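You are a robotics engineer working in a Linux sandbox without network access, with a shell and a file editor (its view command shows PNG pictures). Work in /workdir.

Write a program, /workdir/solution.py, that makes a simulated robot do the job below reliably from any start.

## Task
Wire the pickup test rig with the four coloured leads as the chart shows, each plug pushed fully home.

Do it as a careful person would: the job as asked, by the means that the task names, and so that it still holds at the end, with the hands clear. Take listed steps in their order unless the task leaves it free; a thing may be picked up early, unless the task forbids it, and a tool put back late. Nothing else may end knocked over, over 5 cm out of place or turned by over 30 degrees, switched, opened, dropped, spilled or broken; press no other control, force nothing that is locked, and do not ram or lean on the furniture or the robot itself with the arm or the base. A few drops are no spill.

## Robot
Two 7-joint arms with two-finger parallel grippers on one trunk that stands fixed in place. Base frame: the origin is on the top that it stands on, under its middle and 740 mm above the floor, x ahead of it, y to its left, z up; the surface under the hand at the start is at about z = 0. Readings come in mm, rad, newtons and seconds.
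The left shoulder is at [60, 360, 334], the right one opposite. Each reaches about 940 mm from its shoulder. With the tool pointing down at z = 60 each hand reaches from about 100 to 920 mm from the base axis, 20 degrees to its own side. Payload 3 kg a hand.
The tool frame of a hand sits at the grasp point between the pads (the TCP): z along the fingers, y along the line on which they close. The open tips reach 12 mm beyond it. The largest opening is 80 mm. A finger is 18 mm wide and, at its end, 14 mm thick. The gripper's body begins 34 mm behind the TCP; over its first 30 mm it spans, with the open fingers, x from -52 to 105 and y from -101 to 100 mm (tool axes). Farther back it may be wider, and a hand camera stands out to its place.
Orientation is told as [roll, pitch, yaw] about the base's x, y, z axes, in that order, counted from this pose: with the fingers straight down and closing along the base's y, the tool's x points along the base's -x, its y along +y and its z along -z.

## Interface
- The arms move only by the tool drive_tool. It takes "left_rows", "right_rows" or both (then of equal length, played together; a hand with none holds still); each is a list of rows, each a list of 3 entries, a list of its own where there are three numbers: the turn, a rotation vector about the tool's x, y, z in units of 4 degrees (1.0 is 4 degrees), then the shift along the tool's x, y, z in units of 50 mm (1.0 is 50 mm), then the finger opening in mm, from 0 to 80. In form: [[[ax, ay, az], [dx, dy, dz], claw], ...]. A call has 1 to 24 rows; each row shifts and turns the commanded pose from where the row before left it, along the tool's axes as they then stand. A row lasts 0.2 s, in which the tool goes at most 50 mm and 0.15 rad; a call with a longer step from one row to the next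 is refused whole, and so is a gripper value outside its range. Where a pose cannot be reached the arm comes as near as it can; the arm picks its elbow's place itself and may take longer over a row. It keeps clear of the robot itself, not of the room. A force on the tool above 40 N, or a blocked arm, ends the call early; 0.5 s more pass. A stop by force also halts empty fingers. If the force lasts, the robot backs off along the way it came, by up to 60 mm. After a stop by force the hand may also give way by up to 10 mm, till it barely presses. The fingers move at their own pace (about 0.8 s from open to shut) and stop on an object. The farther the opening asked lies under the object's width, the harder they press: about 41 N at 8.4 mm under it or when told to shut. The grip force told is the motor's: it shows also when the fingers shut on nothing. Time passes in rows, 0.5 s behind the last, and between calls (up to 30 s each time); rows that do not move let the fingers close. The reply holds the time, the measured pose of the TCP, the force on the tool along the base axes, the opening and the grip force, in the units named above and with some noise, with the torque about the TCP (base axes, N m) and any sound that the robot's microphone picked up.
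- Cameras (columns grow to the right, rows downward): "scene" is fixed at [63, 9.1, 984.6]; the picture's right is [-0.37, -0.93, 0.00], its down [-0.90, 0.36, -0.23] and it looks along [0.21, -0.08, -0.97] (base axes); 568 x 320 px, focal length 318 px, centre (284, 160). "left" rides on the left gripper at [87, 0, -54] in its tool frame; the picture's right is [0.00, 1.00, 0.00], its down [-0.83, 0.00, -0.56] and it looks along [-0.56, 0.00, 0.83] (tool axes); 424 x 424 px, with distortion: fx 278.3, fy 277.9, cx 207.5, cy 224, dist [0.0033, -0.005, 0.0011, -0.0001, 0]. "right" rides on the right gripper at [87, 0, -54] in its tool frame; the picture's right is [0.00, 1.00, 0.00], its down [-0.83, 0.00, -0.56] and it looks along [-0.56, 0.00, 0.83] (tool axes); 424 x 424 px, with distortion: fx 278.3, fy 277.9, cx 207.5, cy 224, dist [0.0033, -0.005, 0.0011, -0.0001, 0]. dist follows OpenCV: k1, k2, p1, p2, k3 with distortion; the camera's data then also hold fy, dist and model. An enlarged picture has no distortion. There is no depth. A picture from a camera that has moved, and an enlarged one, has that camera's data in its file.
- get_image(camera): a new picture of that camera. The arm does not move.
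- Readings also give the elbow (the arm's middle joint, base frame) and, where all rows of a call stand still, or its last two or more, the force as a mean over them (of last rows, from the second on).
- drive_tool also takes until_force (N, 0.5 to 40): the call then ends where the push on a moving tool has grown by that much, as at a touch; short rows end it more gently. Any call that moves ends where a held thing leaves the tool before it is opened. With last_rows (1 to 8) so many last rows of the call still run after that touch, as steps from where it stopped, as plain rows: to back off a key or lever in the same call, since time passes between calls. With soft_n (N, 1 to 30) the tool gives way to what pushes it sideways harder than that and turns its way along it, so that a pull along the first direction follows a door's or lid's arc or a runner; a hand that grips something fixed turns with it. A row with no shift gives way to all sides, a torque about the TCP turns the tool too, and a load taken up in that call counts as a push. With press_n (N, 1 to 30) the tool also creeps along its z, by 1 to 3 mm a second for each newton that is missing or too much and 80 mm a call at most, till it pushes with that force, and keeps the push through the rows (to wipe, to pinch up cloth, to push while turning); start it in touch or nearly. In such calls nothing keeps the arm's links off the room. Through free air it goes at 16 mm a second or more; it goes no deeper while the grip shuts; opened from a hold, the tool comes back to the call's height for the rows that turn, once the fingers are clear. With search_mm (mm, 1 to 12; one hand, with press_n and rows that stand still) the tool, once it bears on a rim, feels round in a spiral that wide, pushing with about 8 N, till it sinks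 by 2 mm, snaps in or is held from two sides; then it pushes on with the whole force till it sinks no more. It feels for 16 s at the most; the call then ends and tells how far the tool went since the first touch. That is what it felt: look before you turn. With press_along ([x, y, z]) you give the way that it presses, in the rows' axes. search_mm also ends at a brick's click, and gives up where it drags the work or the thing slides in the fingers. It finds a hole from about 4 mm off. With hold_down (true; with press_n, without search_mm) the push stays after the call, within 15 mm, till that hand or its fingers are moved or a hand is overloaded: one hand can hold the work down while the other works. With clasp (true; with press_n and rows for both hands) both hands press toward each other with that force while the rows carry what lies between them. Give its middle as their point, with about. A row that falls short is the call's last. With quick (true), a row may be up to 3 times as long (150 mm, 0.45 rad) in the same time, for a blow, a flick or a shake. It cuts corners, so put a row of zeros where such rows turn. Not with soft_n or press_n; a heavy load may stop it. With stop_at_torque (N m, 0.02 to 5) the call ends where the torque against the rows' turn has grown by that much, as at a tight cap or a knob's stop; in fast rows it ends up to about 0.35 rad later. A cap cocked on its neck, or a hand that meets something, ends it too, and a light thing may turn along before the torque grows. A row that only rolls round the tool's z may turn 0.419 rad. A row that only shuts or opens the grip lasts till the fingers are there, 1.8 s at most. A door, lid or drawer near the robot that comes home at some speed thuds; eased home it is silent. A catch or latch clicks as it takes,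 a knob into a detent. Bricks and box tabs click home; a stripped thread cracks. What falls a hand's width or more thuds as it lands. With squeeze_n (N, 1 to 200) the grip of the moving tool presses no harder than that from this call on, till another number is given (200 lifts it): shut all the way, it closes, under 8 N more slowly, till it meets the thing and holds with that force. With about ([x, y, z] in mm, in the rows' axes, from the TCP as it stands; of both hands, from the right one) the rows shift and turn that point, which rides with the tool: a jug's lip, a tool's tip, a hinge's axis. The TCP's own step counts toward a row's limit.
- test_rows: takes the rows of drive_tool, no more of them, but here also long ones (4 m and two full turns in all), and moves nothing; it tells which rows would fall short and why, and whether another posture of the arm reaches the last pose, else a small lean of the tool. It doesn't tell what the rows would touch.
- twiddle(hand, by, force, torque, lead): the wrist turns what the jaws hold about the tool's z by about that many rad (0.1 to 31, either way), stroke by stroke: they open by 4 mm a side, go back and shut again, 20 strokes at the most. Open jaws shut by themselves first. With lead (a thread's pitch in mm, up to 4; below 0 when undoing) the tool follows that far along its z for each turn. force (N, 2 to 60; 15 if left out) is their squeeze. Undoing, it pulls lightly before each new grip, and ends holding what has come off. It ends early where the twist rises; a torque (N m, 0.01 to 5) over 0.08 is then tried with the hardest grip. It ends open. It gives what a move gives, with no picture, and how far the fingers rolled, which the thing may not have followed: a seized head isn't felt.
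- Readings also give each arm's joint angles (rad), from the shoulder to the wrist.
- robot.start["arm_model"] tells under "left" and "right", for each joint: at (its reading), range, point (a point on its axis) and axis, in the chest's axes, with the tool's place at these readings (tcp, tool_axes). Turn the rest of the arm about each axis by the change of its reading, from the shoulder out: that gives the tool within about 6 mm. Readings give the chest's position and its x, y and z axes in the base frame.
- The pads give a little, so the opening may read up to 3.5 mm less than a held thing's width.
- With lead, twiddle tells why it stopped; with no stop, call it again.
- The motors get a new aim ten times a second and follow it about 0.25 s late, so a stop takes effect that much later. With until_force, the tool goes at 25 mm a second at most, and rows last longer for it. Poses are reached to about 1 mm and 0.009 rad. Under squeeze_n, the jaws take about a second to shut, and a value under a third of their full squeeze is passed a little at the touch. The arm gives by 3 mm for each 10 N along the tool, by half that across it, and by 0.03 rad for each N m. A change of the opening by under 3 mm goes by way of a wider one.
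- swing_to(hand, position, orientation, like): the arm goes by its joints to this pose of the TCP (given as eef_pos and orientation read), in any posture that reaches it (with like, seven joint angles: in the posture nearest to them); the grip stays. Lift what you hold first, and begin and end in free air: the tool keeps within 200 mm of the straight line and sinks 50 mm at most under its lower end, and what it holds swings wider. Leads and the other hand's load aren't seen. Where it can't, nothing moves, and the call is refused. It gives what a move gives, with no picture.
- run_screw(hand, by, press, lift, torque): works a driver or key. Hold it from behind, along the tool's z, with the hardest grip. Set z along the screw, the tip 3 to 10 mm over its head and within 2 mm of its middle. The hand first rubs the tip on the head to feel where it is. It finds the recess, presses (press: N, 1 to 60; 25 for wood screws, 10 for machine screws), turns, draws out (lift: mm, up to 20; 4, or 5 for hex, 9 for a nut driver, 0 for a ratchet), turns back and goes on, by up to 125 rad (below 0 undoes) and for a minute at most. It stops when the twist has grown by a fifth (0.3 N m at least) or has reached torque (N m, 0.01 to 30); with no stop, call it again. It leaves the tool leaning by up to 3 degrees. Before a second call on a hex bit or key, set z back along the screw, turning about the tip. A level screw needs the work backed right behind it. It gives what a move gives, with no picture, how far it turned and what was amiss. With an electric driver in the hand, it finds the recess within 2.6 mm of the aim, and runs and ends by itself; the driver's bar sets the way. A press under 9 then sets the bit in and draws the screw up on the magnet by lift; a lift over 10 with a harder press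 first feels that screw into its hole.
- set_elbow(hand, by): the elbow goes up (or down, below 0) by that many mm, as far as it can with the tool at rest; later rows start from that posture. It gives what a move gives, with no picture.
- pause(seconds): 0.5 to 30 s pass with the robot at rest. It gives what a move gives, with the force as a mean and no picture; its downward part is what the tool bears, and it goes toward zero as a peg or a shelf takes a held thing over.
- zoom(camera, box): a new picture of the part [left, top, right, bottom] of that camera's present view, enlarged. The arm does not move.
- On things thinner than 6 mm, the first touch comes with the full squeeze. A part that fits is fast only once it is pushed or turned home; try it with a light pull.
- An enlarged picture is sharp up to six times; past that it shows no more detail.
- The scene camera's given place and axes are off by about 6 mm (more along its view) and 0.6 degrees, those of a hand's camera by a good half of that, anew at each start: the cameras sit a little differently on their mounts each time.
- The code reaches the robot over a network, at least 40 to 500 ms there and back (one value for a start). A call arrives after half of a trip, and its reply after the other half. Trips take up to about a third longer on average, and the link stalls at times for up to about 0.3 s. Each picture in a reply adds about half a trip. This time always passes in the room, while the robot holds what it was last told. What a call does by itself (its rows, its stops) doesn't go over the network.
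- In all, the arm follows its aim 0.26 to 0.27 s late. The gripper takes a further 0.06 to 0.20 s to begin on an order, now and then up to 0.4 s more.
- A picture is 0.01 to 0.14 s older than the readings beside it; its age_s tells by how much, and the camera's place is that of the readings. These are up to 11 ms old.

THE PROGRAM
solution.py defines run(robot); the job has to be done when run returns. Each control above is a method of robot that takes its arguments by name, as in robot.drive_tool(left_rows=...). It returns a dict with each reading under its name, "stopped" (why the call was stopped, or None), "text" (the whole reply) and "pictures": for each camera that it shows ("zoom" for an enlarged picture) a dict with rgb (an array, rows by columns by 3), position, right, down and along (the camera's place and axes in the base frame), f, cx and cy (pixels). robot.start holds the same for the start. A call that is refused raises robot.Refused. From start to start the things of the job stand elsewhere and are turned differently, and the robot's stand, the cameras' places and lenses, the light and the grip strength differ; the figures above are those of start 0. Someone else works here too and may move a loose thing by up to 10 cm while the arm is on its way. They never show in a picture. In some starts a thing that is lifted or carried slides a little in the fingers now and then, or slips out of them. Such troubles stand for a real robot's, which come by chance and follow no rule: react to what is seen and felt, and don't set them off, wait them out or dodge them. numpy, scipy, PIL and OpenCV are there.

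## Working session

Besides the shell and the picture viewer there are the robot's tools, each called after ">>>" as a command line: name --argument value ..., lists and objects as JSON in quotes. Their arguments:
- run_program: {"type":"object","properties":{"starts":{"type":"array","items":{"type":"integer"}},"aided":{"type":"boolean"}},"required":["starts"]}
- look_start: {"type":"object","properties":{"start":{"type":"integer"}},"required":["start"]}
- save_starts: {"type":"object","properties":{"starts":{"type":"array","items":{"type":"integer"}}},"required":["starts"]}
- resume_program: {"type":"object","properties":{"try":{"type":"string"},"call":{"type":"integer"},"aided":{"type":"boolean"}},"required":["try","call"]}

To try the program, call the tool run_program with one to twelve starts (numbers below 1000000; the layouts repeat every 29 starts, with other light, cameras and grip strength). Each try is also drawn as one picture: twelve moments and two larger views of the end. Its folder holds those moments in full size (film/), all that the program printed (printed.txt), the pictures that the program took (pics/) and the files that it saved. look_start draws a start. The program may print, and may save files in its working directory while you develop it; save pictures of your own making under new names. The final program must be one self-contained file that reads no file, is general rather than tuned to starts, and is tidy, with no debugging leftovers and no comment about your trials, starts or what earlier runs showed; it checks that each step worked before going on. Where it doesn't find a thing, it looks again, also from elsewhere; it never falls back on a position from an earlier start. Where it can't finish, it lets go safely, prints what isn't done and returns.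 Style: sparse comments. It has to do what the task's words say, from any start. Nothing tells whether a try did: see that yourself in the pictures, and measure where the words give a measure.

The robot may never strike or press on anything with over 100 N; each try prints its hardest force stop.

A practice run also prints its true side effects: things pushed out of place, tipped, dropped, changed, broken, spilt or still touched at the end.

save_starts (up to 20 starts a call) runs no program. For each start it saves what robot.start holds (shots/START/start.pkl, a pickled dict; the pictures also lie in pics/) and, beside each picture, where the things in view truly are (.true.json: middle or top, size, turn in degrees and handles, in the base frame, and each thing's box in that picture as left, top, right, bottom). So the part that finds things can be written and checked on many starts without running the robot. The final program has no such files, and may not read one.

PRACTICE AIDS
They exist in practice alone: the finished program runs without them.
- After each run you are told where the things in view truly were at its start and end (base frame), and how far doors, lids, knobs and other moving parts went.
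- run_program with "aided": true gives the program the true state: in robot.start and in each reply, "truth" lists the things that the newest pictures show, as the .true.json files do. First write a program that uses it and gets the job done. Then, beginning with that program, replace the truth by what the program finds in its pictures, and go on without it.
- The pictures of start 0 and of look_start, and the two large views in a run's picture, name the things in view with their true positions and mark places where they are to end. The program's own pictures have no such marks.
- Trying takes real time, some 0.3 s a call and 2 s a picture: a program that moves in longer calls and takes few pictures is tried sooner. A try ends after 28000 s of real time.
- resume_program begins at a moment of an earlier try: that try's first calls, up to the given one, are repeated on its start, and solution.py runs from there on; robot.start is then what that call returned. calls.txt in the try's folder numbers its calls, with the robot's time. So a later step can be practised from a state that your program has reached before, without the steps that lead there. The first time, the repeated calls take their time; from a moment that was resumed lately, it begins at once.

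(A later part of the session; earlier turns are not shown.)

>>> run_program --starts '[0,5,7,8,13,16,17,21,25,26]' --aided true

```text
start 0: the program ran to its end; ended at 46 s after 37 calls; force stops 0; side effects: none; picture: runs/010_start0/film.png
truly, at the start (base frame, mm): red patch lead middle [102.0, 62.0, 3.0]; red jack plug middle [156.0, -63.0, 7.0], turned -141.0 degrees; red jack plug middle [190.0, -42.0, 7.0], turned 9.0 degrees; yellow patch lead middle [330.0, 149.0, 3.0]; yellow jack plug middle [279.0, 22.0, 7.0], turned 173.0 degrees; yellow jack plug middle [318.0, 12.0, 7.0], turned 179.0 degrees; blue patch lead middle [281.0, -370.0, 5.0]; blue jack plug middle [206.0, -256.0, 7.0], turned 28.0 degrees; blue jack plug middle [238.0, -239.0, 7.0], turned 24.0 degrees; white patch lead middle [283.0, -360.0, 6.0]; white jack plug middle [283.0, -230.0, 8.0], turned 172.0 degrees; white jack plug middle [316.0, -227.0, 7.0], turned 161.0 degrees; wiring chart middle [612.0, -164.0, 133.0], turned -91.0 degrees
truly, at the end (base frame, mm): red patch lead middle [102.0, 62.0, 3.0]; red jack plug middle [156.0, -63.0, 7.0], turned -141.0 degrees; red jack plug middle [190.0, -42.0, 7.0], turned 9.0 degrees; yellow patch lead middle [330.0, 149.0, 3.0]; yellow jack plug middle [279.0, 22.0, 7.0], turned 173.0 degrees; yellow jack plug middle [318.0, 12.0, 7.0], turned 179.0 degrees; blue patch lead middle [281.0, -370.0, 5.0]; blue jack plug middle [206.0, -256.0, 7.0], turned 28.0 degrees; blue jack plug middle [238.0, -239.0, 7.0], turned 24.0 degrees; white patch lead middle [283.0, -360.0, 6.0]; white jack plug middle [283.0, -230.0, 8.0], turned 172.0 degrees; white jack plug middle [316.0, -227.0, 7.0], turned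 161.0 degrees; pickup cover middle [385.0, 355.0, 17.0], turned -90.0 degrees; pole piece board middle [325.0, 355.0, 7.0], turned -90.0 degrees; wiring chart middle [612.0, -164.0, 133.0], turned -91.0 degrees; pickup leaflet middle [593.0, 520.0, 133.0], turned -90.0 degrees
move left [570.9  91.9 340. ] err [ 0.2 -1.4  0.4] [ 0.   -0.06  0.  ] q [0.408, 0.082, 0.08, 1.944, -0.009, 1.114, 0.492] F [-0.9, -0.9, 0.3] t 0.8
move left [400 330 320] err [ 1.7  2.1 -1. ] [0. 0. 0.] q [0.211, -0.642, -0.124, 2.705, -0.084, 1.077, 0.154] F [-0.7, 0.3, -0.7] t 3.6
move right [ 444.9 -341.7  350.9] err [-1.  -1.  -0.8] [ 0.   -0.17  0.11] q [0.045, -0.522, 0.0, 2.541, 0.0, 1.121, 0.044] F [0.4, 0.1, 0.2] t 4.4
move right [ 400 -330  320] err [0.5 1.1 0.6] [ 0.   -0.11  0.  ] q [0.063, -0.644, 0.026, 2.707, 0.017, 1.077, 0.077] F [0.2, -0.4, 0.7] t 5.4
move right [370 -90 260] err [0.8 1.  2.2] [-0.09  0.32 -0.05] q [0.286, -0.016, 0.286, 2.253, 0.316, 1.431, 0.443] F [0.1, 0.1, 0.1] t 7.3
move right [ 400 -200  190] err [-1.7 -1.2 -1.5] [0.   0.12 0.21] q [0.283, -0.22, 0.204, 2.709, -0.12, 0.77, -0.742] F [0.0, 0.2, -0.6] t 11.5
move right [ 400 -130  190] err [ 1.7  0.3 -0.3] [-0.32 -0.12 -0.57] q [0.206, -0.152, 0.356, 2.644, 0.347, 0.696, 1.166] F [-0.3, -0.3, -0.3] t 16.5
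move right [380  80 180] err [0.2 0.4 2.1] [ 0.18 -0.18  0.19] q [0.415, 0.382, 0.506, 1.984, 0.003, 1.114, 0.562] F [-0.4, -0.4, -0.1] t 20.1
move right [330 -70 300] err [ 0.6 -1.2 -0.3] [ 0.29 -0.04 -0.15] q [0.37, -0.513, 0.463, 2.641, 0.206, 0.913, 0.667] F [0.4, -0.2, 0.0] t 22.8
move right [ 400 -330  320] err [ 0.1  2.3 -4.3] [0.29 0.   0.34] q [0.113, -0.639, -0.021, 2.716, -0.009, 1.063, 0.098] F [0.6, 0.3, 0.0] t 25.8
move left [370 -50 260] err [-2.1  1.2 -0.4] [ 0.   -0.02  0.23] q [0.543, 0.223, 0.248, 1.97, 0.365, 1.4, 0.656] F [0.0, -0.2, 0.0] t 29.0
move left [400  60 190] err [-0.1 -1.6  0.4] [-0.02  0.4  -0.33] q [0.489, 0.019, 0.262, 2.423, -0.124, 0.857, -0.476] F [0.0, -0.7, -0.2] t 33.8
move left [400 -10 190] err [ 0.3 -0.7  0.4] [ 0.16 -0.13  0.19] q [0.553, 0.082, 0.241, 2.382, 0.243, 0.677, 1.48] F [-0.7, 0.6, -0.2] t 38.7
move left [ 380 -220  180] err [ 5.6 40.6  0.3] [ 0.43 -1.99 13.51] q [0.691, 0.56, 0.325, 1.684, 0.068, 1.141, 0.841] F [0.1, -0.7, 0.5] t 42.1
move left [400 330 320] err [1.5 1.4 1.9] [-0.29 -0.11 -0.23] q [0.185, -0.648, -0.098, 2.704, -0.061, 1.082, 0.133] F [-0.1, 0.2, -1.1] t 46.3

start 5: the program ran to its end; ended at 49 s after 37 calls; force stops 0; side effects: none; picture: runs/010_start5/film.png
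truly, at the start (base frame, mm): red patch lead middle [127.0, 74.0, 3.0]; red jack plug middle [175.0, -54.0, 7.0], turned -144.0 degrees; red jack plug middle [210.0, -35.0, 7.0], turned 6.0 degrees; yellow patch lead middle [326.0, 162.0, 3.0]; yellow jack plug middle [320.0, 25.0, 7.0], turned -167.0 degrees; yellow jack plug middle [360.0, 29.0, 7.0], turned -161.0 degrees; blue patch lead middle [299.0, -324.0, 5.0]; blue jack plug middle [207.0, -224.0, 7.0], turned -159.0 degrees; blue jack plug middle [234.0, -204.0, 7.0], turned -158.0 degrees; white patch lead middle [276.0, -254.0, 4.0]; white jack plug middle [301.0, -118.0, 7.0], turned 162.0 degrees; white jack plug middle [340.0, -134.0, 7.0], turned 162.0 degrees; wiring chart middle [620.0, -62.0, 133.0], turned -87.0 degrees
truly, at the end (base frame, mm): red patch lead middle [127.0, 74.0, 3.0]; red jack plug middle [175.0, -54.0, 7.0], turned -144.0 degrees; red jack plug middle [210.0, -35.0, 7.0], turned 6.0 degrees; yellow patch lead middle [326.0, 162.0, 3.0]; yellow jack plug middle [320.0, 25.0, 7.0], turned -167.0 degrees; yellow jack plug middle [360.0, 29.0, 7.0], turned -161.0 degrees; blue patch lead middle [299.0, -324.0, 5.0]; blue jack plug middle [207.0, -224.0, 7.0], turned -159.0 degrees; blue jack plug middle [234.0, -204.0, 7.0], turned -158.0 degrees; white patch lead middle [276.0, -254.0, 4.0]; white jack plug middle [301.0, -118.0, 7.0], turned 162.0 degrees; white jack plug middle [340.0, -134.0, 7.0], turned 162.0 degrees; pickup cover middle [385.0, 355.0, 17.0], turned -90.0 degrees; pole piece board middle [325.0, 355.0, 7.0], turned -90.0 degrees; pickup leaflet middle [594.0, 520.0, 133.0], turned -90.0 degrees; wiring chart middle [620.0, -62.0, 133.0], turned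 -87.0 degrees
move left [543.4  26.5 340. ] err [ 0.2 -0.6 -1.3] [ 0.   -0.17  0.  ] q [0.499, 0.115, 0.112, 1.908, -0.017, 1.119, 0.616] F [0.1, 0.0, -0.4] t 0.8
move left [400 330 320] err [-0.4  1.9  3.9] [-0.06  0.    0.  ] q [0.246, -0.658, -0.154, 2.702, -0.103, 1.094, 0.171] F [0.6, 0.1, -0.3] t 3.2
move right [ 445.2 -364.   349.8] err [ 0.1 -1.2 -0.2] [-0.11 -0.11 -0.  ] q [-0.019, -0.518, 0.007, 2.539, 0.0, 1.119, -0.016] F [0.3, 0.8, -0.4] t 4.1
move right [ 400 -330  320] err [-2.4  0.4 -0.9] [-0.17  0.    0.  ] q [0.024, -0.653, 0.063, 2.716, 0.04, 1.079, 0.054] F [-0.3, -0.4, 1.0] t 5.3
move right [370 -90 260] err [-0.7  2.3  2.4] [0.14 0.15 0.3 ] q [0.246, -0.019, 0.33, 2.257, 0.319, 1.429, 0.436] F [0.1, -0.1, -0.3] t 7.3
move right [ 400 -200  190] err [ 4.1 -0.6  1.1] [-0.14 -0.2   0.15] q [0.239, -0.211, 0.244, 2.691, -0.119, 0.775, -0.747] F [-0.9, 0.7, 0.7] t 11.8
move right [ 400 -130  190] err [-0.1 -0.4  0.1] [-0.01  0.14 -0.29] q [0.171, -0.161, 0.391, 2.648, 0.368, 0.702, 1.145] F [1.1, 0.5, -0.1] t 17.1
move right [380  80 180] err [ 1.  -2.1  1.8] [0.2  0.07 0.03] q [0.384, 0.386, 0.534, 1.988, -0.005, 1.115, 0.567] F [-0.3, 0.3, -0.4] t 20.9
move right [330 -70 300] err [-1.6 -0.3  2.2] [0.29 0.02 0.2 ] q [0.347, -0.527, 0.487, 2.637, 0.227, 0.923, 0.649] F [0.4, 0.9, -0.4] t 23.9
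move right [ 400 -330  320] err [ 0.   2.6 -4.3] [ 0.17 -0.   -0.11] q [0.089, -0.639, 0.003, 2.716, 0.007, 1.065, 0.091] F [0.4, -0.5, -0.3] t 27.4
move left [370 -50 260] err [-0.6 -1.9 -1.8] [0.   0.21 0.  ] q [0.602, 0.234, 0.188, 1.955, 0.374, 1.408, 0.648] F [-0.7, 0.6, 0.0] t 30.2
move left [400  60 190] err [-0.3  1.3 -0.8] [-0.06 -0.13  0.09] q [0.545, 0.012, 0.204, 2.435, -0.127, 0.843, -0.468] F [-0.1, -0.1, -0.3] t 34.7
move left [400 -10 190] err [ 0.4 -1.   0.4] [ 0.2   0.2  -0.09] q [0.602, 0.084, 0.192, 2.375, 0.251, 0.688, 1.471] F [-0.4, 0.0, -0.1] t 39.9
move left [ 380 -220  180] err [ 4.3 40.6  0.4] [ 0.5  -2.18 13.47] q [0.731, 0.55, 0.281, 1.688, 0.093, 1.138, 0.829] F [-0.1, 0.5, 0.2] t 43.6
move left [400 330 320] err [0.7 3.9 1.4] [0.23 0.34 0.11] q [0.234, -0.648, -0.148, 2.7, -0.103, 1.093, 0.168] F [-0.1, 0.0, 0.6] t 48.8

start 7: the program ran to its end; ended at 50 s after 37 calls; force stops 0; side effects: none; picture: runs/010_start7/film.png
truly, at the start (base frame, mm): red patch lead middle [63.0, 94.0, 3.0]; red jack plug middle [110.0, -35.0, 7.0], turned -145.0 degrees; red jack plug middle [145.0, -16.0, 7.0], turned 5.0 degrees; yellow patch lead middle [198.0, 126.0, 3.0]; yellow jack plug middle [257.0, 3.0, 7.0], turned -139.0 degrees; yellow jack plug middle [290.0, 25.0, 7.0], turned -133.0 degrees; blue patch lead middle [194.0, -340.0, 3.0]; blue jack plug middle [176.0, -204.0, 7.0], turned -9.0 degrees; blue jack plug middle [216.0, -204.0, 7.0], turned -15.0 degrees; white patch lead middle [268.0, -308.0, 3.0]; white jack plug middle [264.0, -171.0, 7.0], turned -14.0 degrees; white jack plug middle [304.0, -176.0, 7.0], turned -14.0 degrees; wiring chart middle [547.0, -165.0, 133.0], turned -95.0 degrees
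truly, at the end (base frame, mm): red patch lead middle [63.0, 94.0, 3.0]; red jack plug middle [110.0, -35.0, 7.0], turned -145.0 degrees; red jack plug middle [145.0, -16.0, 7.0], turned 5.0 degrees; yellow patch lead middle [198.0, 126.0, 3.0]; yellow jack plug middle [257.0, 3.0, 7.0], turned -139.0 degrees; yellow jack plug middle [290.0, 25.0, 7.0], turned -133.0 degrees; blue patch lead middle [194.0, -340.0, 3.0]; blue jack plug middle [176.0, -204.0, 7.0], turned -9.0 degrees; blue jack plug middle [216.0, -204.0, 7.0], turned -15.0 degrees; white patch lead middle [268.0, -308.0, 3.0]; white jack plug middle [264.0, -171.0, 7.0], turned -14.0 degrees; white jack plug middle [304.0, -176.0, 7.0], turned -14.0 degrees; pickup cover middle [335.0, 355.0, 17.0], turned -90.0 degrees; wiring chart middle [547.0, -165.0, 133.0], turned -95.0 degrees; pickup leaflet middle [543.0, 520.0, 133.0], turned -90.0 degrees; pole piece board middle [275.0, 355.0, 7.0], turned -90.0 degrees
move left [545.7  18.6 340. ] err [ 0.   0.3 -0.7] [ 0.   -0.11  0.  ] q [0.525, 0.131, 0.091, 1.885, -0.014, 1.126, 0.623] F [0.7, -0.7, -0.2] t 1.1
move left [400 330 320] err [ 0.9 -0.8  0.4] [0. 0. 0.] q [0.288, -0.653, -0.187, 2.704, -0.127, 1.086, 0.199] F [0.0, -0.1, 0.7] t 4.1
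move right [ 424.6 -361.8  340. ] err [0.6 0.7 0.4] [ 0.   -0.17  0.  ] q [-0.028, -0.581, 0.023, 2.611, 0.014, 1.108, -0.016] F [-0.6, 0.0, -0.4] t 5.2
move right [ 400 -330  320] err [ 0.5 -0.2 -0.1] [-0.11 -0.11 -0.  ] q [0.009, -0.646, 0.073, 2.709, 0.049, 1.077, 0.045] F [0.9, -0.3, 0.4] t 6.0
move right [370 -90 260] err [-1.6  0.  -0.2] [0.09 0.21 0.16] q [0.229, -0.021, 0.344, 2.265, 0.319, 1.424, 0.435] F [-1.0, 0.4, -0.3] t 8.0
move right [ 400 -200  190] err [-0.7 -0.4  1.1] [0.11 0.09 0.21] q [0.234, -0.225, 0.255, 2.704, -0.099, 0.775, -0.759] F [0.4, 0.2, -0.5] t 12.6
move right [ 400 -130  190] err [ 0.   0.3 -0.3] [-0.2   0.2   0.09] q [0.157, -0.157, 0.405, 2.644, 0.365, 0.705, 1.145] F [0.4, -0.3, 0.6] t 17.8
move right [380  80 180] err [ 1.1  0.3 -0.8] [-0.04 -0.2  -0.08] q [0.375, 0.398, 0.548, 1.983, -0.023, 1.11, 0.585] F [0.0, 0.0, 0.0] t 21.6
move right [330 -70 300] err [ 0.1 -0.1  0.9] [0.11 0.02 0.12] q [0.33, -0.522, 0.503, 2.634, 0.229, 0.922, 0.648] F [0.1, -0.5, 0.5] t 24.7
move right [ 400 -330  320] err [-0.4 -0.3 -1.3] [ 0.29 -0.   -0.11] q [0.059, -0.646, 0.024, 2.714, 0.023, 1.073, 0.068] F [-1.1, 0.5, 0.1] t 28.0
move left [370 -50 260] err [-0.3  0.3 -0.2] [0.19 0.32 0.04] q [0.618, 0.229, 0.168, 1.957, 0.377, 1.415, 0.644] F [-0.5, 0.5, -0.1] t 30.6
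move left [400  60 190] err [ 0.2  0.3 -0.1] [ 0.03 -0.23 -0.15] q [0.564, 0.014, 0.185, 2.431, -0.131, 0.846, -0.468] F [0.4, -0.2, -0.7] t 35.9
move left [400 -10 190] err [-0.7  0.2  0.8] [ 0.01  0.14 -0.  ] q [0.618, 0.079, 0.176, 2.384, 0.258, 0.684, 1.466] F [0.5, -1.3, -0.7] t 41.2
move left [ 380 -220  180] err [ 4.2 37.8  2.3] [ 0.81 -1.97 12.69] q [0.744, 0.559, 0.271, 1.667, 0.094, 1.161, 0.819] F [0.2, -0.3, -0.4] t 44.9
move left [400 330 320] err [ 0.7  0.7 -2.2] [-0.29  0.   -0.11] q [0.25, -0.649, -0.157, 2.71, -0.103, 1.073, 0.171] F [-0.9, 0.2, 1.0] t 49.5

start 8: the program ran to its end; ended at 53 s after 37 calls; force stops 0; side effects: none; picture: runs/010_start8/film.png
truly, at the start (base frame, mm): red patch lead middle [238.0, 119.0, 3.0]; red jack plug middle [173.0, -1.0, 7.0], turned 167.0 degrees; red jack plug middle [210.0, -15.0, 7.0], turned -43.0 degrees; yellow patch lead middle [326.0, 111.0, 3.0]; yellow jack plug middle [286.0, -20.0, 7.0], turned 178.0 degrees; yellow jack plug middle [325.0, -26.0, 7.0], turned -176.0 degrees; blue patch lead middle [230.0, -289.0, 4.0]; blue jack plug middle [214.0, -157.0, 7.0], turned -11.0 degrees; blue jack plug middle [258.0, -151.0, 7.0], turned 1.0 degrees; white patch lead middle [241.0, -308.0, 5.0]; white jack plug middle [309.0, -189.0, 7.0], turned 99.0 degrees; white jack plug middle [341.0, -215.0, 7.0], turned 143.0 degrees; wiring chart middle [612.0, -139.0, 133.0], turned -94.0 degrees
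truly, at the end (base frame, mm): red patch lead middle [238.0, 119.0, 3.0]; red jack plug middle [173.0, -1.0, 7.0], turned 167.0 degrees; red jack plug middle [210.0, -15.0, 7.0], turned -43.0 degrees; yellow patch lead middle [326.0, 111.0, 3.0]; yellow jack plug middle [286.0, -20.0, 7.0], turned 178.0 degrees; yellow jack plug middle [325.0, -26.0, 7.0], turned -176.0 degrees; blue patch lead middle [230.0, -289.0, 4.0]; blue jack plug middle [214.0, -157.0, 7.0], turned -11.0 degrees; blue jack plug middle [258.0, -151.0, 7.0], turned 1.0 degrees; white patch lead middle [241.0, -308.0, 5.0]; white jack plug middle [309.0, -189.0, 7.0], turned 99.0 degrees; white jack plug middle [341.0, -215.0, 7.0], turned 143.0 degrees; pickup cover middle [385.0, 355.0, 17.0], turned -90.0 degrees; pole piece board middle [325.0, 355.0, 7.0], turned -90.0 degrees; pickup leaflet middle [593.0, 520.0, 133.0], turned -90.0 degrees; wiring chart middle [612.0, -139.0, 133.0], turned -94.0 degrees
move left [524.9  73.4 362.6] err [-1.3  0.6 -0.2] [ 0.   -0.11  0.  ] q [0.408, -0.031, 0.143, 2.026, 0.003, 1.145, 0.552] F [-0.4, 0.2, -0.3] t 0.9
move left [400 330 320] err [ 0.6 -0.8  2.7] [0. 0. 0.] q [0.208, -0.649, -0.11, 2.702, -0.075, 1.087, 0.155] F [1.3, 0.4, 0.4] t 3.8
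move right [ 531.9 -379.1  340. ] err [-1.4 -0.6 -1.2] [ 0.   -0.11  0.11] q [-0.033, -0.234, -0.009, 2.314, -0.002, 1.059, -0.042] F [0.1, -0.3, 0.4] t 4.7
move right [ 400 -330  320] err [0.5 0.6 1.1] [ 0.   -0.11  0.  ] q [0.024, -0.646, 0.061, 2.705, 0.042, 1.079, 0.054] F [-0.3, -0.4, 0.6] t 6.4
move right [370 -90 260] err [-0.5  1.3 -3.3] [-0.43  0.21 -0.11] q [0.246, -0.01, 0.332, 2.262, 0.314, 1.417, 0.447] F [-0.9, 0.1, 0.2] t 8.3
move right [ 400 -200  190] err [ 2.3 -0.5  3.3] [0.13 0.14 0.09] q [0.243, -0.222, 0.243, 2.693, -0.103, 0.785, -0.757] F [0.5, 0.9, -0.4] t 13.3
move right [ 400 -130  190] err [-0.6 -0.1 -0.8] [-0.04 -0.18 -0.1 ] q [0.169, -0.161, 0.394, 2.651, 0.368, 0.693, 1.143] F [0.4, 0.6, -0.1] t 18.8
move right [380  80 180] err [ 0.2 -0.1 -0.2] [-0.35  0.17  0.09] q [0.386, 0.396, 0.538, 1.977, -0.016, 1.122, 0.579] F [0.0, -0.5, -0.7] t 22.9
move right [330 -70 300] err [0.1 1.1 1.1] [ 0.11 -0.1   0.12] q [0.339, -0.518, 0.497, 2.632, 0.223, 0.922, 0.654] F [-0.4, -0.1, -0.2] t 26.9
move right [ 400 -330  320] err [ 0.7 -0.1 -0.8] [0.4  0.   0.23] q [0.084, -0.642, 0.0, 2.709, 0.007, 1.073, 0.077] F [0.3, -0.2, -0.5] t 30.5
move left [370 -50 260] err [ 1.7 -0.1 -1.5] [-0.    0.03  0.23] q [0.534, 0.236, 0.255, 1.957, 0.36, 1.401, 0.658] F [0.4, -0.1, -0.6] t 33.8
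move left [400  60 190] err [-0.6  0.8  0.8] [ 0.19  0.05 -0.34] q [0.478, 0.012, 0.271, 2.429, -0.129, 0.855, -0.471] F [-0.5, 0.2, -0.7] t 38.7
move left [400 -10 190] err [ 0.3  0.1 -0.7] [0.01 0.14 0.17] q [0.543, 0.084, 0.25, 2.384, 0.25, 0.675, 1.473] F [0.5, 0.0, 0.5] t 44.1
move left [ 380 -220  180] err [ 2.9 39.4  4.2] [ 0.24 -1.77 12.78] q [0.686, 0.555, 0.335, 1.684, 0.066, 1.147, 0.834] F [0.4, 0.9, -0.2] t 48.7
move left [400 330 320] err [ 0.5 -1.4 -1.9] [-0.17 -0.23 -0.  ] q [0.178, -0.646, -0.084, 2.712, -0.054, 1.068, 0.138] F [0.8, 1.0, -0.2] t 53.3

start 13: the program ran to its end; ended at 55 s after 37 calls; force stops 0; side effects: none; picture: runs/010_start13/film.png
truly, at the start (base frame, mm): red patch lead middle [159.0, 150.0, 3.0]; red jack plug middle [197.0, 18.0, 7.0], turned -148.0 degrees; red jack plug middle [233.0, 35.0, 7.0], turned 2.0 degrees; yellow patch lead middle [302.0, 142.0, 3.0]; yellow jack plug middle [314.0, 6.0, 7.0], turned -160.0 degrees; yellow jack plug middle [353.0, 15.0, 7.0], turned -153.0 degrees; blue patch lead middle [212.0, -248.0, 4.0]; blue jack plug middle [201.0, -109.0, 7.0], turned 177.0 degrees; blue jack plug middle [239.0, -117.0, 7.0], turned 177.0 degrees; white patch lead middle [243.0, -233.0, 6.0]; white jack plug middle [272.0, -110.0, 8.0], turned 161.0 degrees; white jack plug middle [306.0, -107.0, 7.0], turned 153.0 degrees; wiring chart middle [613.0, 6.0, 133.0], turned -88.0 degrees
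truly, at the end (base frame, mm): red patch lead middle [159.0, 150.0, 3.0]; red jack plug middle [197.0, 18.0, 7.0], turned -148.0 degrees; red jack plug middle [233.0, 35.0, 7.0], turned 2.0 degrees; yellow patch lead middle [302.0, 142.0, 3.0]; yellow jack plug middle [314.0, 6.0, 7.0], turned -160.0 degrees; yellow jack plug middle [353.0, 15.0, 7.0], turned -153.0 degrees; blue patch lead middle [212.0, -248.0, 4.0]; blue jack plug middle [201.0, -109.0, 7.0], turned 177.0 degrees; blue jack plug middle [239.0, -117.0, 7.0], turned 177.0 degrees; white patch lead middle [243.0, -233.0, 6.0]; white jack plug middle [272.0, -110.0, 8.0], turned 161.0 degrees; white jack plug middle [306.0, -107.0, 7.0], turned 153.0 degrees; pickup cover middle [385.0, 355.0, 17.0], turned -90.0 degrees; pole piece board middle [325.0, 355.0, 7.0], turned -90.0 degrees; pickup leaflet middle [593.0, 520.0, 133.0], turned -90.0 degrees
move left [576.3  45.3 340. ] err [ 0.7 -0.7  0.2] [0. 0. 0.] q [0.463, 0.168, 0.091, 1.833, -0.017, 1.141, 0.56] F [-0.6, -0.3, 0.1] t 1.1
move left [400 330 320] err [-1.8 -0.1 -3.6] [0. 0. 0.] q [0.23, -0.653, -0.136, 2.719, -0.094, 1.072, 0.169] F [0.4, -0.6, -1.3] t 4.2
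move right [ 440.3 -336.2  340. ] err [-1.9 -0.6  2.1] [0. 0. 0.] q [0.024, -0.531, 0.033, 2.569, 0.019, 1.105, 0.044] F [-0.2, 0.1, 0.3] t 5.9
move right [ 400 -330  320] err [ 2.6  1.5 -0.1] [-0.11 -0.17  0.11] q [0.04, -0.639, 0.051, 2.705, 0.033, 1.072, 0.063] F [-0.4, -0.8, 0.3] t 6.8
move right [370 -90 260] err [-0.9  0.4 -2.8] [ 0.    0.21 -0.11] q [0.26, -0.014, 0.314, 2.265, 0.318, 1.417, 0.44] F [0.5, -0.1, -0.2] t 9.6
move right [ 400 -200  190] err [-0.6 -0.5  0.2] [ 0.23 -0.35  0.11] q [0.26, -0.223, 0.229, 2.709, -0.113, 0.766, -0.745] F [0.2, -0.1, 0.2] t 14.6
move right [ 400 -130  190] err [ 1.2 -0.5  0.8] [-0.03  0.34 -0.37] q [0.183, -0.155, 0.375, 2.642, 0.361, 0.709, 1.148] F [0.2, -0.1, 0.6] t 20.1
move right [380  80 180] err [-2.4  0.5  0.4] [0.15 0.05 0.11] q [0.398, 0.386, 0.527, 1.988, -0.003, 1.112, 0.571] F [0.0, -0.1, 0.1] t 24.2
move right [330 -70 300] err [ 4.7  0.6 -1.5] [-0.    0.02  0.29] q [0.351, -0.497, 0.476, 2.627, 0.202, 0.911, 0.66] F [0.0, 0.6, -0.2] t 28.3
move right [ 400 -330  320] err [-2.2 -1.2  4.4] [ 0.   -0.17  0.11] q [0.099, -0.66, -0.014, 2.709, -0.009, 1.091, 0.091] F [-0.4, -0.1, -0.4] t 31.8
move left [370 -50 260] err [-0.5  1.6  1. ] [ 0.19 -0.02  0.16] q [0.56, 0.223, 0.229, 1.963, 0.365, 1.408, 0.656] F [0.0, -0.5, -0.4] t 35.1
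move left [400  60 190] err [ 3.1 -1.6  2.2] [ 0.11  0.15 -0.21] q [0.504, 0.021, 0.243, 2.416, -0.129, 0.86, -0.475] F [0.0, 0.0, 0.0] t 40.9
move left [400 -10 190] err [-0.7 -0.6  1.4] [-0.15 -0.32  0.14] q [0.569, 0.075, 0.229, 2.388, 0.25, 0.674, 1.475] F [-0.4, 0.1, 0.3] t 46.6
move left [ 380 -220  180] err [ 4.5 34.3  0.6] [ 0.54 -1.39 10.87] q [0.709, 0.581, 0.316, 1.644, 0.065, 1.173, 0.808] F [-0.9, -0.6, -0.9] t 50.5
move left [400 330 320] err [-1.9 -0.2  0.7] [-0.4  -0.    0.11] q [0.22, -0.658, -0.126, 2.712, -0.08, 1.084, 0.159] F [0.8, -0.2, -0.2] t 55.4

start 16: the program ran to its end; ended at 50 s after 37 calls; force stops 0; side effects: none; picture: runs/010_start16/film.png
truly, at the start (base frame, mm): red patch lead middle [264.0, 74.0, 5.0]; red jack plug middle [176.0, -34.0, 7.0], turned -27.0 degrees; red jack plug middle [214.0, -50.0, 7.0], turned -34.0 degrees; yellow patch lead middle [301.0, 125.0, 4.0]; yellow jack plug middle [319.0, -11.0, 7.0], turned -170.0 degrees; yellow jack plug middle [358.0, 1.0, 7.0], turned -162.0 degrees; blue patch lead middle [217.0, -427.0, 3.0]; blue jack plug middle [213.0, -290.0, 7.0], turned -16.0 degrees; blue jack plug middle [253.0, -294.0, 7.0], turned -28.0 degrees; white patch lead middle [288.0, -323.0, 3.0]; white jack plug middle [321.0, -189.0, 7.0], turned -35.0 degrees; white jack plug middle [355.0, -210.0, 7.0], turned 153.0 degrees; wiring chart middle [626.0, -144.0, 133.0], turned -89.0 degrees
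truly, at the end (base frame, mm): yellow jack plug middle [319.0, -11.0, 7.0], turned -170.0 degrees; blue jack plug middle [253.0, -294.0, 7.0], turned -28.0 degrees; white patch lead middle [288.0, -323.0, 3.0]; white jack plug middle [321.0, -189.0, 7.0], turned -35.0 degrees; white jack plug middle [355.0, -210.0, 7.0], turned 153.0 degrees; pickup leaflet middle [594.0, 470.0, 133.0], turned -90.0 degrees; wiring chart middle [626.0, -144.0, 133.0], turned -89.0 degrees
move left [526.2 -62.7 340. ] err [-1.7  0.2  0.1] [ 0.   -0.11  0.11] q [0.606, 0.239, 0.147, 1.738, -0.038, 1.166, 0.764] F [-0.6, -0.9, -0.7] t 1.0
move left [400 330 320] err [ 4.4  1.9 -0.1] [0.   0.   0.11] q [0.293, -0.642, -0.201, 2.697, -0.136, 1.08, 0.197] F [0.4, -0.7, 0.1] t 4.5
move right [ 323.4 -444.6  354.9] err [-0.2 -0.8 -0.6] [ 0.   -0.11  0.11] q [-0.202, -0.932, -0.094, 2.782, -0.079, 1.288, -0.239] F [0.5, -0.4, 0.3] t 5.3
move right [ 400 -330  320] err [ 0.9  2.2 -0.3] [-0.17  0.23  0.  ] q [-0.045, -0.644, 0.133, 2.704, 0.087, 1.082, 0.019] F [-0.3, 0.1, 0.9] t 6.7
move right [370 -90 260] err [-1.   0.1  1.6] [ 0.14 -0.2   0.02] q [0.164, -0.028, 0.408, 2.267, 0.321, 1.421, 0.435] F [-0.5, 0.7, -0.4] t 8.8
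move right [ 400 -200  190] err [0.1 0.3 0.9] [0.   0.12 0.38] q [0.178, -0.225, 0.314, 2.7, -0.084, 0.777, -0.771] F [-0.3, 0.9, 0.7] t 13.1
move right [ 400 -130  190] err [-0.3 -1.4 -1.7] [ 0.05 -0.11 -0.15] q [0.105, -0.162, 0.459, 2.651, 0.387, 0.696, 1.124] F [0.0, 1.0, -0.1] t 18.3
move right [380  80 180] err [ 0.8  0.4 -0.4] [-0.14  0.07  0.09] q [0.293, 0.422, 0.639, 1.977, -0.066, 1.119, 0.613] F [0.6, -0.1, -0.3] t 22.0
move right [330 -70 300] err [ 0.8 -0.8  0.5] [-0.    0.3   0.11] q [0.248, -0.543, 0.578, 2.628, 0.284, 0.937, 0.6] F [1.2, 0.5, -0.1] t 25.8
move right [ 400 -330  320] err [-0.4  0.   0.8] [ 0.52 -0.17  0.  ] q [0.009, -0.651, 0.072, 2.712, 0.058, 1.077, 0.038] F [-0.6, -0.3, 0.0] t 28.9
move left [370 -50 260] err [-3.6 -2.9 -0.7] [-0.09  0.09  0.06] q [0.63, 0.227, 0.162, 1.962, 0.382, 1.408, 0.646] F [0.1, -0.7, -0.4] t 31.5
move left [400  60 190] err [2.7 0.8 1.4] [ 0.19  0.05 -0.29] q [0.571, 0.017, 0.175, 2.421, -0.129, 0.857, -0.476] F [-0.3, -0.1, -0.9] t 36.0
move left [400 -10 190] err [-1.7 -0.5  0.5] [-0.16 -0.24  0.07] q [0.627, 0.075, 0.169, 2.391, 0.258, 0.672, 1.466] F [0.3, -0.2, 0.4] t 41.2
move left [ 380 -220  180] err [ 2.8 38.3  0.9] [ 0.58 -1.79 13.36] q [0.757, 0.552, 0.251, 1.681, 0.113, 1.147, 0.819] F [0.9, -0.1, 0.1] t 45.6
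move left [400 330 320] err [ 2.1  1.  -1.6] [ 0.    0.29 -0.4 ] q [0.269, -0.641, -0.175, 2.702, -0.117, 1.08, 0.176] F [0.9, -0.1, -0.4] t 50.1

start 17: the program ran to its end; ended at 64 s after 37 calls; force stops 0; side effects: none; picture: runs/010_start17/film.png
truly, at the start (base frame, mm): red patch lead middle [190.0, 58.0, 5.0]; red jack plug middle [154.0, -71.0, 8.0], turned 10.0 degrees; red jack plug middle [207.0, -74.0, 7.0], turned -174.0 degrees; yellow patch lead middle [302.0, 127.0, 3.0]; yellow jack plug middle [317.0, -7.0, 7.0], turned -111.0 degrees; yellow jack plug middle [354.0, 0.0, 7.0], turned -126.0 degrees; blue patch lead middle [276.0, -334.0, 3.0]; blue jack plug middle [210.0, -214.0, 7.0], turned 11.0 degrees; blue jack plug middle [248.0, -200.0, 7.0], turned 5.0 degrees; white patch lead middle [358.0, -304.0, 24.0]; white jack plug middle [305.0, -186.0, 7.0], turned -158.0 degrees; white jack plug middle [343.0, -171.0, 7.0], turned -157.0 degrees; wiring chart middle [617.0, -187.0, 133.0], turned -93.0 degrees
truly, at the end (base frame, mm): red patch lead middle [190.0, 58.0, 5.0]; red jack plug middle [154.0, -71.0, 8.0], turned 10.0 degrees; red jack plug middle [207.0, -74.0, 7.0], turned -174.0 degrees; yellow patch lead middle [302.0, 127.0, 3.0]; yellow jack plug middle [317.0, -7.0, 7.0], turned -111.0 degrees; yellow jack plug middle [354.0, 0.0, 7.0], turned -126.0 degrees; blue patch lead middle [276.0, -334.0, 3.0]; blue jack plug middle [210.0, -214.0, 7.0], turned 11.0 degrees; blue jack plug middle [248.0, -200.0, 7.0], turned 5.0 degrees; white patch lead middle [358.0, -304.0, 24.0]; white jack plug middle [305.0, -186.0, 7.0], turned -158.0 degrees; white jack plug middle [343.0, -171.0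, 7.0], turned -157.0 degrees; pickup cover middle [385.0, 305.0, 17.0], turned -90.0 degrees; pole piece board middle [325.0, 305.0, 7.0], turned -90.0 degrees; pickup leaflet middle [594.0, 470.0, 133.0], turned -90.0 degrees; wiring chart middle [617.0, -187.0, 133.0], turned -93.0 degrees
move left [572.   -1.2 340. ] err [-1.6  0.8  1.5] [ 0.   -0.11  0.11] q [0.515, 0.227, 0.11, 1.749, -0.028, 1.166, 0.634] F [0.1, 0.9, -0.1] t 1.4
move left [400 330 320] err [ 3.5 -1.3 -1.4] [0. 0. 0.] q [0.267, -0.637, -0.168, 2.7, -0.113, 1.075, 0.187] F [1.1, -0.8, 0.0] t 4.9
move right [ 290.3 -364.5  353.7] err [-0.6  0.3 -1.3] [ 0.   -0.23  0.  ] q [0.063, -1.134, -0.065, 2.873, -0.059, 1.401, 0.045] F [0.3, -0.3, -0.4] t 6.1
move right [ 400 -330  320] err [-1.5 -1.   1.4] [0.   0.29 0.  ] q [0.11, -0.649, -0.024, 2.707, -0.016, 1.089, 0.099] F [-0.1, 0.0, 0.9] t 7.7
move right [370 -90 260] err [ 2.6  1.1 -2.2] [-0.14 -0.02  0.21] q [0.344, -0.005, 0.23, 2.253, 0.309, 1.419, 0.44] F [0.3, 0.4, 0.2] t 9.9
move right [ 400 -200  190] err [0.  0.1 1.3] [-0.15  0.21  0.03] q [0.332, -0.216, 0.155, 2.697, -0.136, 0.785, -0.728] F [0.2, 0.3, -0.4] t 16.6
move right [ 400 -130  190] err [-1. -1.  0.] [ 0.01 -0.14 -0.21] q [0.251, -0.161, 0.309, 2.655, 0.349, 0.693, 1.157] F [0.6, -0.2, -0.5] t 22.9
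move right [380  80 180] err [-0.1  0.1  1.2] [ 0.25 -0.22  0.22] q [0.452, 0.374, 0.464, 1.988, 0.021, 1.108, 0.548] F [-0.6, 0.1, -0.3] t 27.8
move right [330 -70 300] err [-0.6  0.9 -0.8] [ 0.29  0.01 -0.26] q [0.414, -0.499, 0.424, 2.639, 0.178, 0.908, 0.698] F [-0.8, 0.1, -0.2] t 32.0
move right [ 400 -330  320] err [-0.2  0.6  3.4] [-0.17 -0.12  0.4 ] q [0.15, -0.649, -0.054, 2.704, -0.04, 1.087, 0.117] F [-0.1, 0.6, -0.2] t 36.6
move left [370 -50 260] err [-2.1  0.  -0.8] [0.09 0.09 0.05] q [0.599, 0.225, 0.192, 1.963, 0.374, 1.408, 0.648] F [-0.5, 0.3, 0.3] t 40.3
move left [400  60 190] err [-0.5 -0.1  0.3] [ 0.12 -0.14 -0.32] q [0.545, 0.014, 0.208, 2.431, -0.133, 0.85, -0.468] F [-0.1, -1.1, -0.4] t 46.9
move left [400 -10 190] err [1.  0.4 1.2] [-0.06  0.05  0.08] q [0.599, 0.079, 0.194, 2.382, 0.257, 0.682, 1.466] F [-0.5, 0.2, 0.0] t 53.2
move left [ 380 -220  180] err [ 4.2 36.7  2. ] [ 0.25 -1.72 12.1 ] q [0.728, 0.562, 0.288, 1.669, 0.087, 1.155, 0.812] F [-0.9, 0.9, -0.1] t 58.1
move left [400 330 320] err [-1.2  0.9  1. ] [-0.29  0.23  0.  ] q [0.234, -0.653, -0.141, 2.705, -0.091, 1.089, 0.164] F [-0.1, 0.0, 1.0] t 63.8

start 21: the program ran to its end; ended at 46 s after 37 calls; force stops 0; side effects: none; picture: runs/010_start21/film.png
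truly, at the start (base frame, mm): red patch lead middle [209.0, 125.0, 3.0]; red jack plug middle [219.0, -12.0, 7.0], turned -160.0 degrees; red jack plug middle [258.0, -3.0, 7.0], turned -10.0 degrees; yellow patch lead middle [326.0, 117.0, 3.0]; yellow jack plug middle [314.0, -19.0, 7.0], turned -170.0 degrees; yellow jack plug middle [354.0, -17.0, 7.0], turned -164.0 degrees; blue patch lead middle [297.0, -320.0, 3.0]; blue jack plug middle [211.0, -209.0, 7.0], turned 22.0 degrees; blue jack plug middle [257.0, -193.0, 7.0], turned -44.0 degrees; white patch lead middle [348.0, -267.0, 4.0]; white jack plug middle [312.0, -138.0, 7.0], turned -161.0 degrees; white jack plug middle [357.0, -127.0, 7.0], turned -175.0 degrees; wiring chart middle [604.0, -63.0, 133.0], turned -93.0 degrees; pickup cover middle [385.0, 355.0, 17.0], turned -90.0 degrees
truly, at the end (base frame, mm): red patch lead middle [209.0, 125.0, 3.0]; red jack plug middle [219.0, -12.0, 7.0], turned -160.0 degrees; red jack plug middle [258.0, -3.0, 7.0], turned -10.0 degrees; yellow patch lead middle [326.0, 117.0, 3.0]; yellow jack plug middle [314.0, -19.0, 7.0], turned -170.0 degrees; yellow jack plug middle [354.0, -17.0, 7.0], turned -164.0 degrees; blue patch lead middle [297.0, -320.0, 3.0]; blue jack plug middle [211.0, -209.0, 7.0], turned 22.0 degrees; blue jack plug middle [257.0, -193.0, 7.0], turned -44.0 degrees; white patch lead middle [348.0, -267.0, 4.0]; white jack plug middle [312.0, -138.0, 7.0], turned -161.0 degrees; white jack plug middle [357.0, -127.0, 7.0], turned -175.0 degrees; pickup cover middle [385.0, 355.0, 17.0], turned -90.0 degrees; pole piece board middle [325.0, 355.0, 7.0], turned -90.0 degrees; pickup leaflet middle [593.0, 520.0, 133.0], turned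 -90.0 degrees; wiring chart middle [604.0, -63.0, 133.0], turned -93.0 degrees
move left [523.8  81.6 340. ] err [-0.3 -0.3 -1. ] [ 0.   -0.11  0.11] q [0.457, -0.026, 0.084, 2.082, 0.002, 1.084, 0.541] F [0.1, -0.1, 0.0] t 0.8
move left [400 330 320] err [-2.3  0.3  2.8] [-0.23 -0.06 -0.  ] q [0.246, -0.665, -0.15, 2.71, -0.099, 1.089, 0.173] F [-1.6, -0.5, -0.8] t 2.8
move right [ 518.5 -370.2  340. ] err [-0.9 -0.7 -0.3] [ 0.   -0.23  0.11] q [-0.03, -0.276, 0.005, 2.353, 0.002, 1.061, -0.026] F [-0.8, 0.7, 0.8] t 3.6
move right [ 400 -330  320] err [ 0.4 -0.3  0.7] [-0.11  0.    0.  ] q [0.021, -0.646, 0.065, 2.707, 0.042, 1.08, 0.052] F [0.4, -0.1, -0.1] t 4.8
move right [370 -90 260] err [0.7 2.3 0.6] [-0.24  0.21 -0.01] q [0.243, -0.012, 0.333, 2.253, 0.314, 1.426, 0.447] F [0.5, 0.4, -0.4] t 6.7
move right [ 400 -200  190] err [-1.5 -0.6 -0.8] [0.16 0.25 0.47] q [0.243, -0.22, 0.246, 2.705, -0.103, 0.773, -0.757] F [0.5, -1.1, 0.4] t 10.7
move right [ 400 -130  190] err [ 1.7 -0.3  0.2] [ 0.   -0.14 -0.33] q [0.168, -0.157, 0.393, 2.646, 0.367, 0.698, 1.143] F [-0.4, -0.3, 0.0] t 15.7
move right [380  80 180] err [ 0.2 -0.5  0.2] [ 0.25  0.09 -0.1 ] q [0.38, 0.389, 0.541, 1.988, -0.009, 1.108, 0.574] F [-0.4, 0.7, -0.5] t 19.4
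move right [330 -70 300] err [-0.3 -0.3 -1.7] [ 0.29  0.01 -0.15] q [0.34, -0.518, 0.496, 2.641, 0.227, 0.911, 0.654] F [0.3, -0.1, 0.5] t 22.1
move right [ 400 -330  320] err [ 2.6 -0.2  3.1] [ 0.11 -0.17  0.17] q [0.084, -0.642, 0.003, 2.7, 0.002, 1.079, 0.08] F [-0.3, -0.1, 0.1] t 25.5
move left [370 -50 260] err [ 0.6  1.8 -1. ] [0.09 0.09 0.05] q [0.572, 0.229, 0.213, 1.962, 0.367, 1.408, 0.648] F [-0.4, 0.3, 0.9] t 28.6
move left [400  60 190] err [ 0.9 -2.1 -2. ] [-0.03  0.22 -0.13] q [0.518, 0.024, 0.23, 2.423, -0.127, 0.846, -0.469] F [0.5, 0.3, -0.3] t 33.6
move left [400 -10 190] err [0.9 0.7 0.8] [ 0.36 -0.15 -0.11] q [0.579, 0.08, 0.213, 2.382, 0.239, 0.682, 1.477] F [-0.2, 0.6, -0.2] t 38.6
move left [ 380 -220  180] err [ 3.6 39.   2.4] [ 0.52 -2.07 13.24] q [0.728, 0.55, 0.286, 1.684, 0.089, 1.145, 0.831] F [0.4, -0.1, -0.6] t 41.9
move left [400 330 320] err [ 1.8  4.  -2.2] [-0.34  0.29 -0.29] q [0.209, -0.637, -0.129, 2.705, -0.08, 1.077, 0.14] F [0.1, 0.6, -0.9] t 46.3

start 25: the program ran to its end; ended at 50 s after 37 calls; force stops 0; side effects: none; picture: runs/010_start25/film.png
truly, at the start (base frame, mm): red patch lead middle [161.0, 112.0, 3.0]; red jack plug middle [205.0, -17.0, 7.0], turned -146.0 degrees; red jack plug middle [240.0, 1.0, 7.0], turned 4.0 degrees; yellow patch lead middle [265.0, 109.0, 3.0]; yellow jack plug middle [307.0, -22.0, 7.0], turned -147.0 degrees; yellow jack plug middle [343.0, -4.0, 7.0], turned -141.0 degrees; blue patch lead middle [291.0, -286.0, 3.0]; blue jack plug middle [201.0, -183.0, 7.0], turned 22.0 degrees; blue jack plug middle [234.0, -161.0, 7.0], turned 13.0 degrees; white patch lead middle [334.0, -436.0, 3.0]; white jack plug middle [311.0, -301.0, 8.0], turned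 113.0 degrees; white jack plug middle [351.0, -300.0, 7.0], turned 97.0 degrees; wiring chart middle [628.0, -55.0, 133.0], turned -93.0 degrees
truly, at the end (base frame, mm): red patch lead middle [161.0, 112.0, 3.0]; red jack plug middle [205.0, -17.0, 7.0], turned -146.0 degrees; red jack plug middle [240.0, 1.0, 7.0], turned 4.0 degrees; yellow patch lead middle [265.0, 109.0, 3.0]; yellow jack plug middle [307.0, -22.0, 7.0], turned -147.0 degrees; yellow jack plug middle [343.0, -4.0, 7.0], turned -141.0 degrees; blue patch lead middle [291.0, -286.0, 3.0]; blue jack plug middle [201.0, -183.0, 7.0], turned 22.0 degrees; blue jack plug middle [234.0, -161.0, 7.0], turned 13.0 degrees; white patch lead middle [334.0, -436.0, 3.0]; white jack plug middle [311.0, -301.0, 8.0], turned 113.0 degrees; white jack plug middle [351.0, -300.0, 7.0], turned 97.0 degrees; pickup cover middle [385.0, 305.0, 17.0], turned -90.0 degrees; pole piece board middle [325.0, 305.0, 7.0], turned -90.0 degrees; pickup leaflet middle [594.0, 470.0, 133.0], turned -90.0 degrees; wiring chart middle [628.0, -55.0, 133.0], turned -93.0 degrees
move left [599.3 -40.8 340. ] err [-1.   1.2 -0.6] [ 0.   -0.11  0.  ] q [0.572, 0.377, 0.08, 1.538, -0.033, 1.227, 0.658] F [0.0, 0.7, 0.5] t 1.0
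move left [400 330 320] err [ 0.5 -1.2 -0.2] [0. 0. 0.] q [0.29, -0.653, -0.187, 2.707, -0.127, 1.084, 0.201] F [0.0, -0.6, 0.3] t 4.4
move right [ 460.4 -459.3  340. ] err [-1.2  1.  -1. ] [ 0.   -0.11  0.  ] q [-0.246, -0.422, 0.003, 2.489, 0.002, 1.072, -0.243] F [0.9, -0.1, 0.7] t 5.4
move right [ 400 -330  320] err [ 0.7 -0.2  2.7] [-0.23 -0.11 -0.  ] q [-0.101, -0.656, 0.178, 2.702, 0.119, 1.089, -0.014] F [-0.2, -0.6, 0.2] t 6.8
move right [370 -90 260] err [-0.8 -0.9  1. ] [0.14 0.21 0.19] q [0.101, -0.023, 0.468, 2.264, 0.321, 1.426, 0.431] F [0.2, 0.0, 0.1] t 9.4
move right [ 400 -200  190] err [ 0.1 -0.7 -1.9] [-0.06 -0.1   0.02] q [0.12, -0.223, 0.372, 2.705, -0.072, 0.764, -0.775] F [-0.5, 0.6, 0.7] t 13.5
move right [ 400 -130  190] err [0.1 0.5 0.1] [ 0.09 -0.07 -0.1 ] q [0.051, -0.169, 0.517, 2.646, 0.401, 0.705, 1.119] F [0.1, 0.0, 0.5] t 18.5
move right [380  80 180] err [ 1.5 -0.1  1.6] [ 0.06  0.14 -0.04] q [0.244, 0.433, 0.689, 1.977, -0.087, 1.122, 0.63] F [-0.2, -0.2, -0.7] t 22.3
move right [330 -70 300] err [ 0.4  0.  -1.2] [0.17 0.02 0.01] q [0.199, -0.559, 0.63, 2.632, 0.326, 0.935, 0.572] F [0.3, 0.3, -0.1] t 25.3
move right [ 400 -330  320] err [-1.8  2.2  0.4] [ 0.12 -0.29  0.23] q [-0.051, -0.66, 0.136, 2.714, 0.098, 1.08, 0.01] F [0.0, 0.1, 0.1] t 29.0
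move left [370 -50 260] err [ 0.1 -0.6  2. ] [-0.    0.21  0.23] q [0.618, 0.227, 0.166, 1.955, 0.379, 1.417, 0.646] F [0.3, 0.2, 0.4] t 31.8
move left [400  60 190] err [2.  0.9 0.8] [ 0.08  0.02 -0.34] q [0.562, 0.017, 0.182, 2.424, -0.129, 0.853, -0.476] F [-0.4, 1.1, -0.7] t 36.6
move left [400 -10 190] err [ 0.3  0.5 -0.6] [-0.35  0.07  0.22] q [0.618, 0.08, 0.175, 2.386, 0.267, 0.674, 1.459] F [-0.1, 0.3, 0.2] t 41.9
move left [ 380 -220  180] err [ 3.1 39.9  0.6] [ 0.72 -1.89 12.9 ] q [0.752, 0.552, 0.258, 1.681, 0.105, 1.15, 0.815] F [-0.2, 1.1, 0.1] t 45.3
move left [400 330 320] err [ 1.2 -0.8  1.5] [ 0.   -0.23  0.  ] q [0.265, -0.653, -0.166, 2.704, -0.113, 1.084, 0.188] F [0.0, -0.2, -0.2] t 50.3

start 26: the program ran to its end; ended at 53 s after 37 calls; force stops 0; side effects: none; picture: runs/010_start26/film.png
truly, at the start (base frame, mm): red patch lead middle [257.0, 53.0, 3.0]; red jack plug middle [214.0, -77.0, 7.0], turned 177.0 degrees; red jack plug middle [253.0, -83.0, 7.0], turned -120.0 degrees; yellow patch lead middle [285.0, 107.0, 5.0]; yellow jack plug middle [338.0, -20.0, 7.0], turned -155.0 degrees; yellow jack plug middle [357.0, -6.0, 7.0], turned -156.0 degrees; blue patch lead middle [245.0, -342.0, 3.0]; blue jack plug middle [217.0, -207.0, 7.0], turned -5.0 degrees; blue jack plug middle [257.0, -205.0, 7.0], turned -11.0 degrees; white patch lead middle [337.0, -357.0, 3.0]; white jack plug middle [306.0, -224.0, 7.0], turned -3.0 degrees; white jack plug middle [346.0, -221.0, 7.0], turned -3.0 degrees; wiring chart middle [616.0, -95.0, 133.0], turned -95.0 degrees
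truly, at the end (base frame, mm): red patch lead middle [257.0, 53.0, 3.0]; red jack plug middle [214.0, -77.0, 7.0], turned 177.0 degrees; red jack plug middle [253.0, -83.0, 7.0], turned -120.0 degrees; yellow patch lead middle [285.0, 107.0, 5.0]; yellow jack plug middle [338.0, -20.0, 7.0], turned -155.0 degrees; yellow jack plug middle [357.0, -6.0, 7.0], turned -156.0 degrees; blue patch lead middle [245.0, -342.0, 3.0]; blue jack plug middle [217.0, -207.0, 7.0], turned -5.0 degrees; blue jack plug middle [257.0, -205.0, 7.0], turned -11.0 degrees; white patch lead middle [337.0, -357.0, 3.0]; white jack plug middle [306.0, -224.0, 7.0], turned -3.0 degrees; white jack plug middle [346.0, -221.0, 7.0], turned -3.0 degrees; pickup cover middle [385.0, 305.0, 17.0], turned -90.0 degrees; pole piece board middle [325.0, 305.0, 7.0], turned -90.0 degrees; pickup leaflet middle [594.0, 470.0, 133.0], turned -90.0 degrees; wiring chart middle [616.0, -95.0, 133.0], turned -95.0 degrees
move left [509.1   3.3 340. ] err [ 0.2  1.  -0.8] [ 0.   -0.11  0.  ] q [0.581, 0.07, 0.091, 1.963, -0.009, 1.107, 0.675] F [0.1, 0.5, 0.1] t 0.8
move left [400 330 320] err [ 1.9 -1.6  2.1] [0. 0. 0.] q [0.321, -0.653, -0.215, 2.698, -0.147, 1.091, 0.218] F [-0.1, -0.2, -0.8] t 3.9
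move right [ 364.1 -410.8  340. ] err [-0.1 -0.2  0. ] [ 0.   -0.23  0.11] q [-0.162, -0.792, -0.003, 2.749, -0.002, 1.183, -0.166] F [-0.7, 0.3, -0.3] t 4.9
move right [ 400 -330  320] err [-0.3  2.  -0.8] [-0.17  0.11  0.  ] q [-0.061, -0.649, 0.148, 2.709, 0.098, 1.08, 0.01] F [0.0, -0.5, -0.9] t 6.2
move right [370 -90 260] err [ 0. -2.  2.] [-0.1   0.09  0.18] q [0.143, -0.024, 0.426, 2.262, 0.316, 1.429, 0.435] F [-1.2, -0.1, 0.1] t 8.1
move right [ 400 -200  190] err [0.1 1.3 0.2] [ 0.   -0.12  0.02] q [0.161, -0.223, 0.335, 2.7, -0.08, 0.771, -0.764] F [-0.4, -1.2, -0.3] t 13.1
move right [ 400 -130  190] err [ 0.8 -0.4  0.4] [ 0.4   0.19 -0.04] q [0.087, -0.164, 0.473, 2.644, 0.396, 0.707, 1.115] F [0.7, 0.2, 0.1] t 18.7
move right [380  80 180] err [ 1.7  1.1 -2.1] [-0.55  0.1   0.  ] q [0.281, 0.438, 0.654, 1.967, -0.086, 1.127, 0.63] F [0.1, 0.8, 0.9] t 22.7
move right [330 -70 300] err [-2.4 -3.1 -0.6] [ 0.51 -0.1   0.16] q [0.239, -0.567, 0.593, 2.648, 0.314, 0.93, 0.581] F [-0.1, 0.9, 0.1] t 26.0
move right [ 400 -330  320] err [0.5 2.5 1.9] [0.11 0.11 0.11] q [-0.007, -0.646, 0.096, 2.702, 0.066, 1.086, 0.037] F [0.0, 0.0, 0.2] t 29.4
move left [370 -50 260] err [-0.8  0.8  0.1] [ 0.1   0.21 -0.18] q [0.649, 0.225, 0.134, 1.958, 0.382, 1.419, 0.637] F [0.2, 0.0, 0.8] t 32.8
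move left [400  60 190] err [-1.3 -1.1 -0.2] [-0.03 -0.24  0.07] q [0.599, 0.014, 0.154, 2.431, -0.129, 0.846, -0.463] F [0.3, 0.2, 0.2] t 37.6
move left [400 -10 190] err [ 0.4  0.6 -1. ] [ 0.02 -0.02  0.02] q [0.648, 0.082, 0.145, 2.384, 0.26, 0.677, 1.461] F [-0.1, -0.3, 0.2] t 43.2
move left [ 380 -220  180] err [ 4.1 39.8  2.9] [ 0.52 -1.78 12.97] q [0.773, 0.546, 0.232, 1.679, 0.122, 1.155, 0.803] F [0.0, 0.2, 0.9] t 47.0
move left [400 330 320] err [-1.9 -0.7  0.2] [-0.   -0.17 -0.23] q [0.288, -0.665, -0.187, 2.714, -0.131, 1.084, 0.199] F [-0.5, 0.2, -0.2] t 52.4
```

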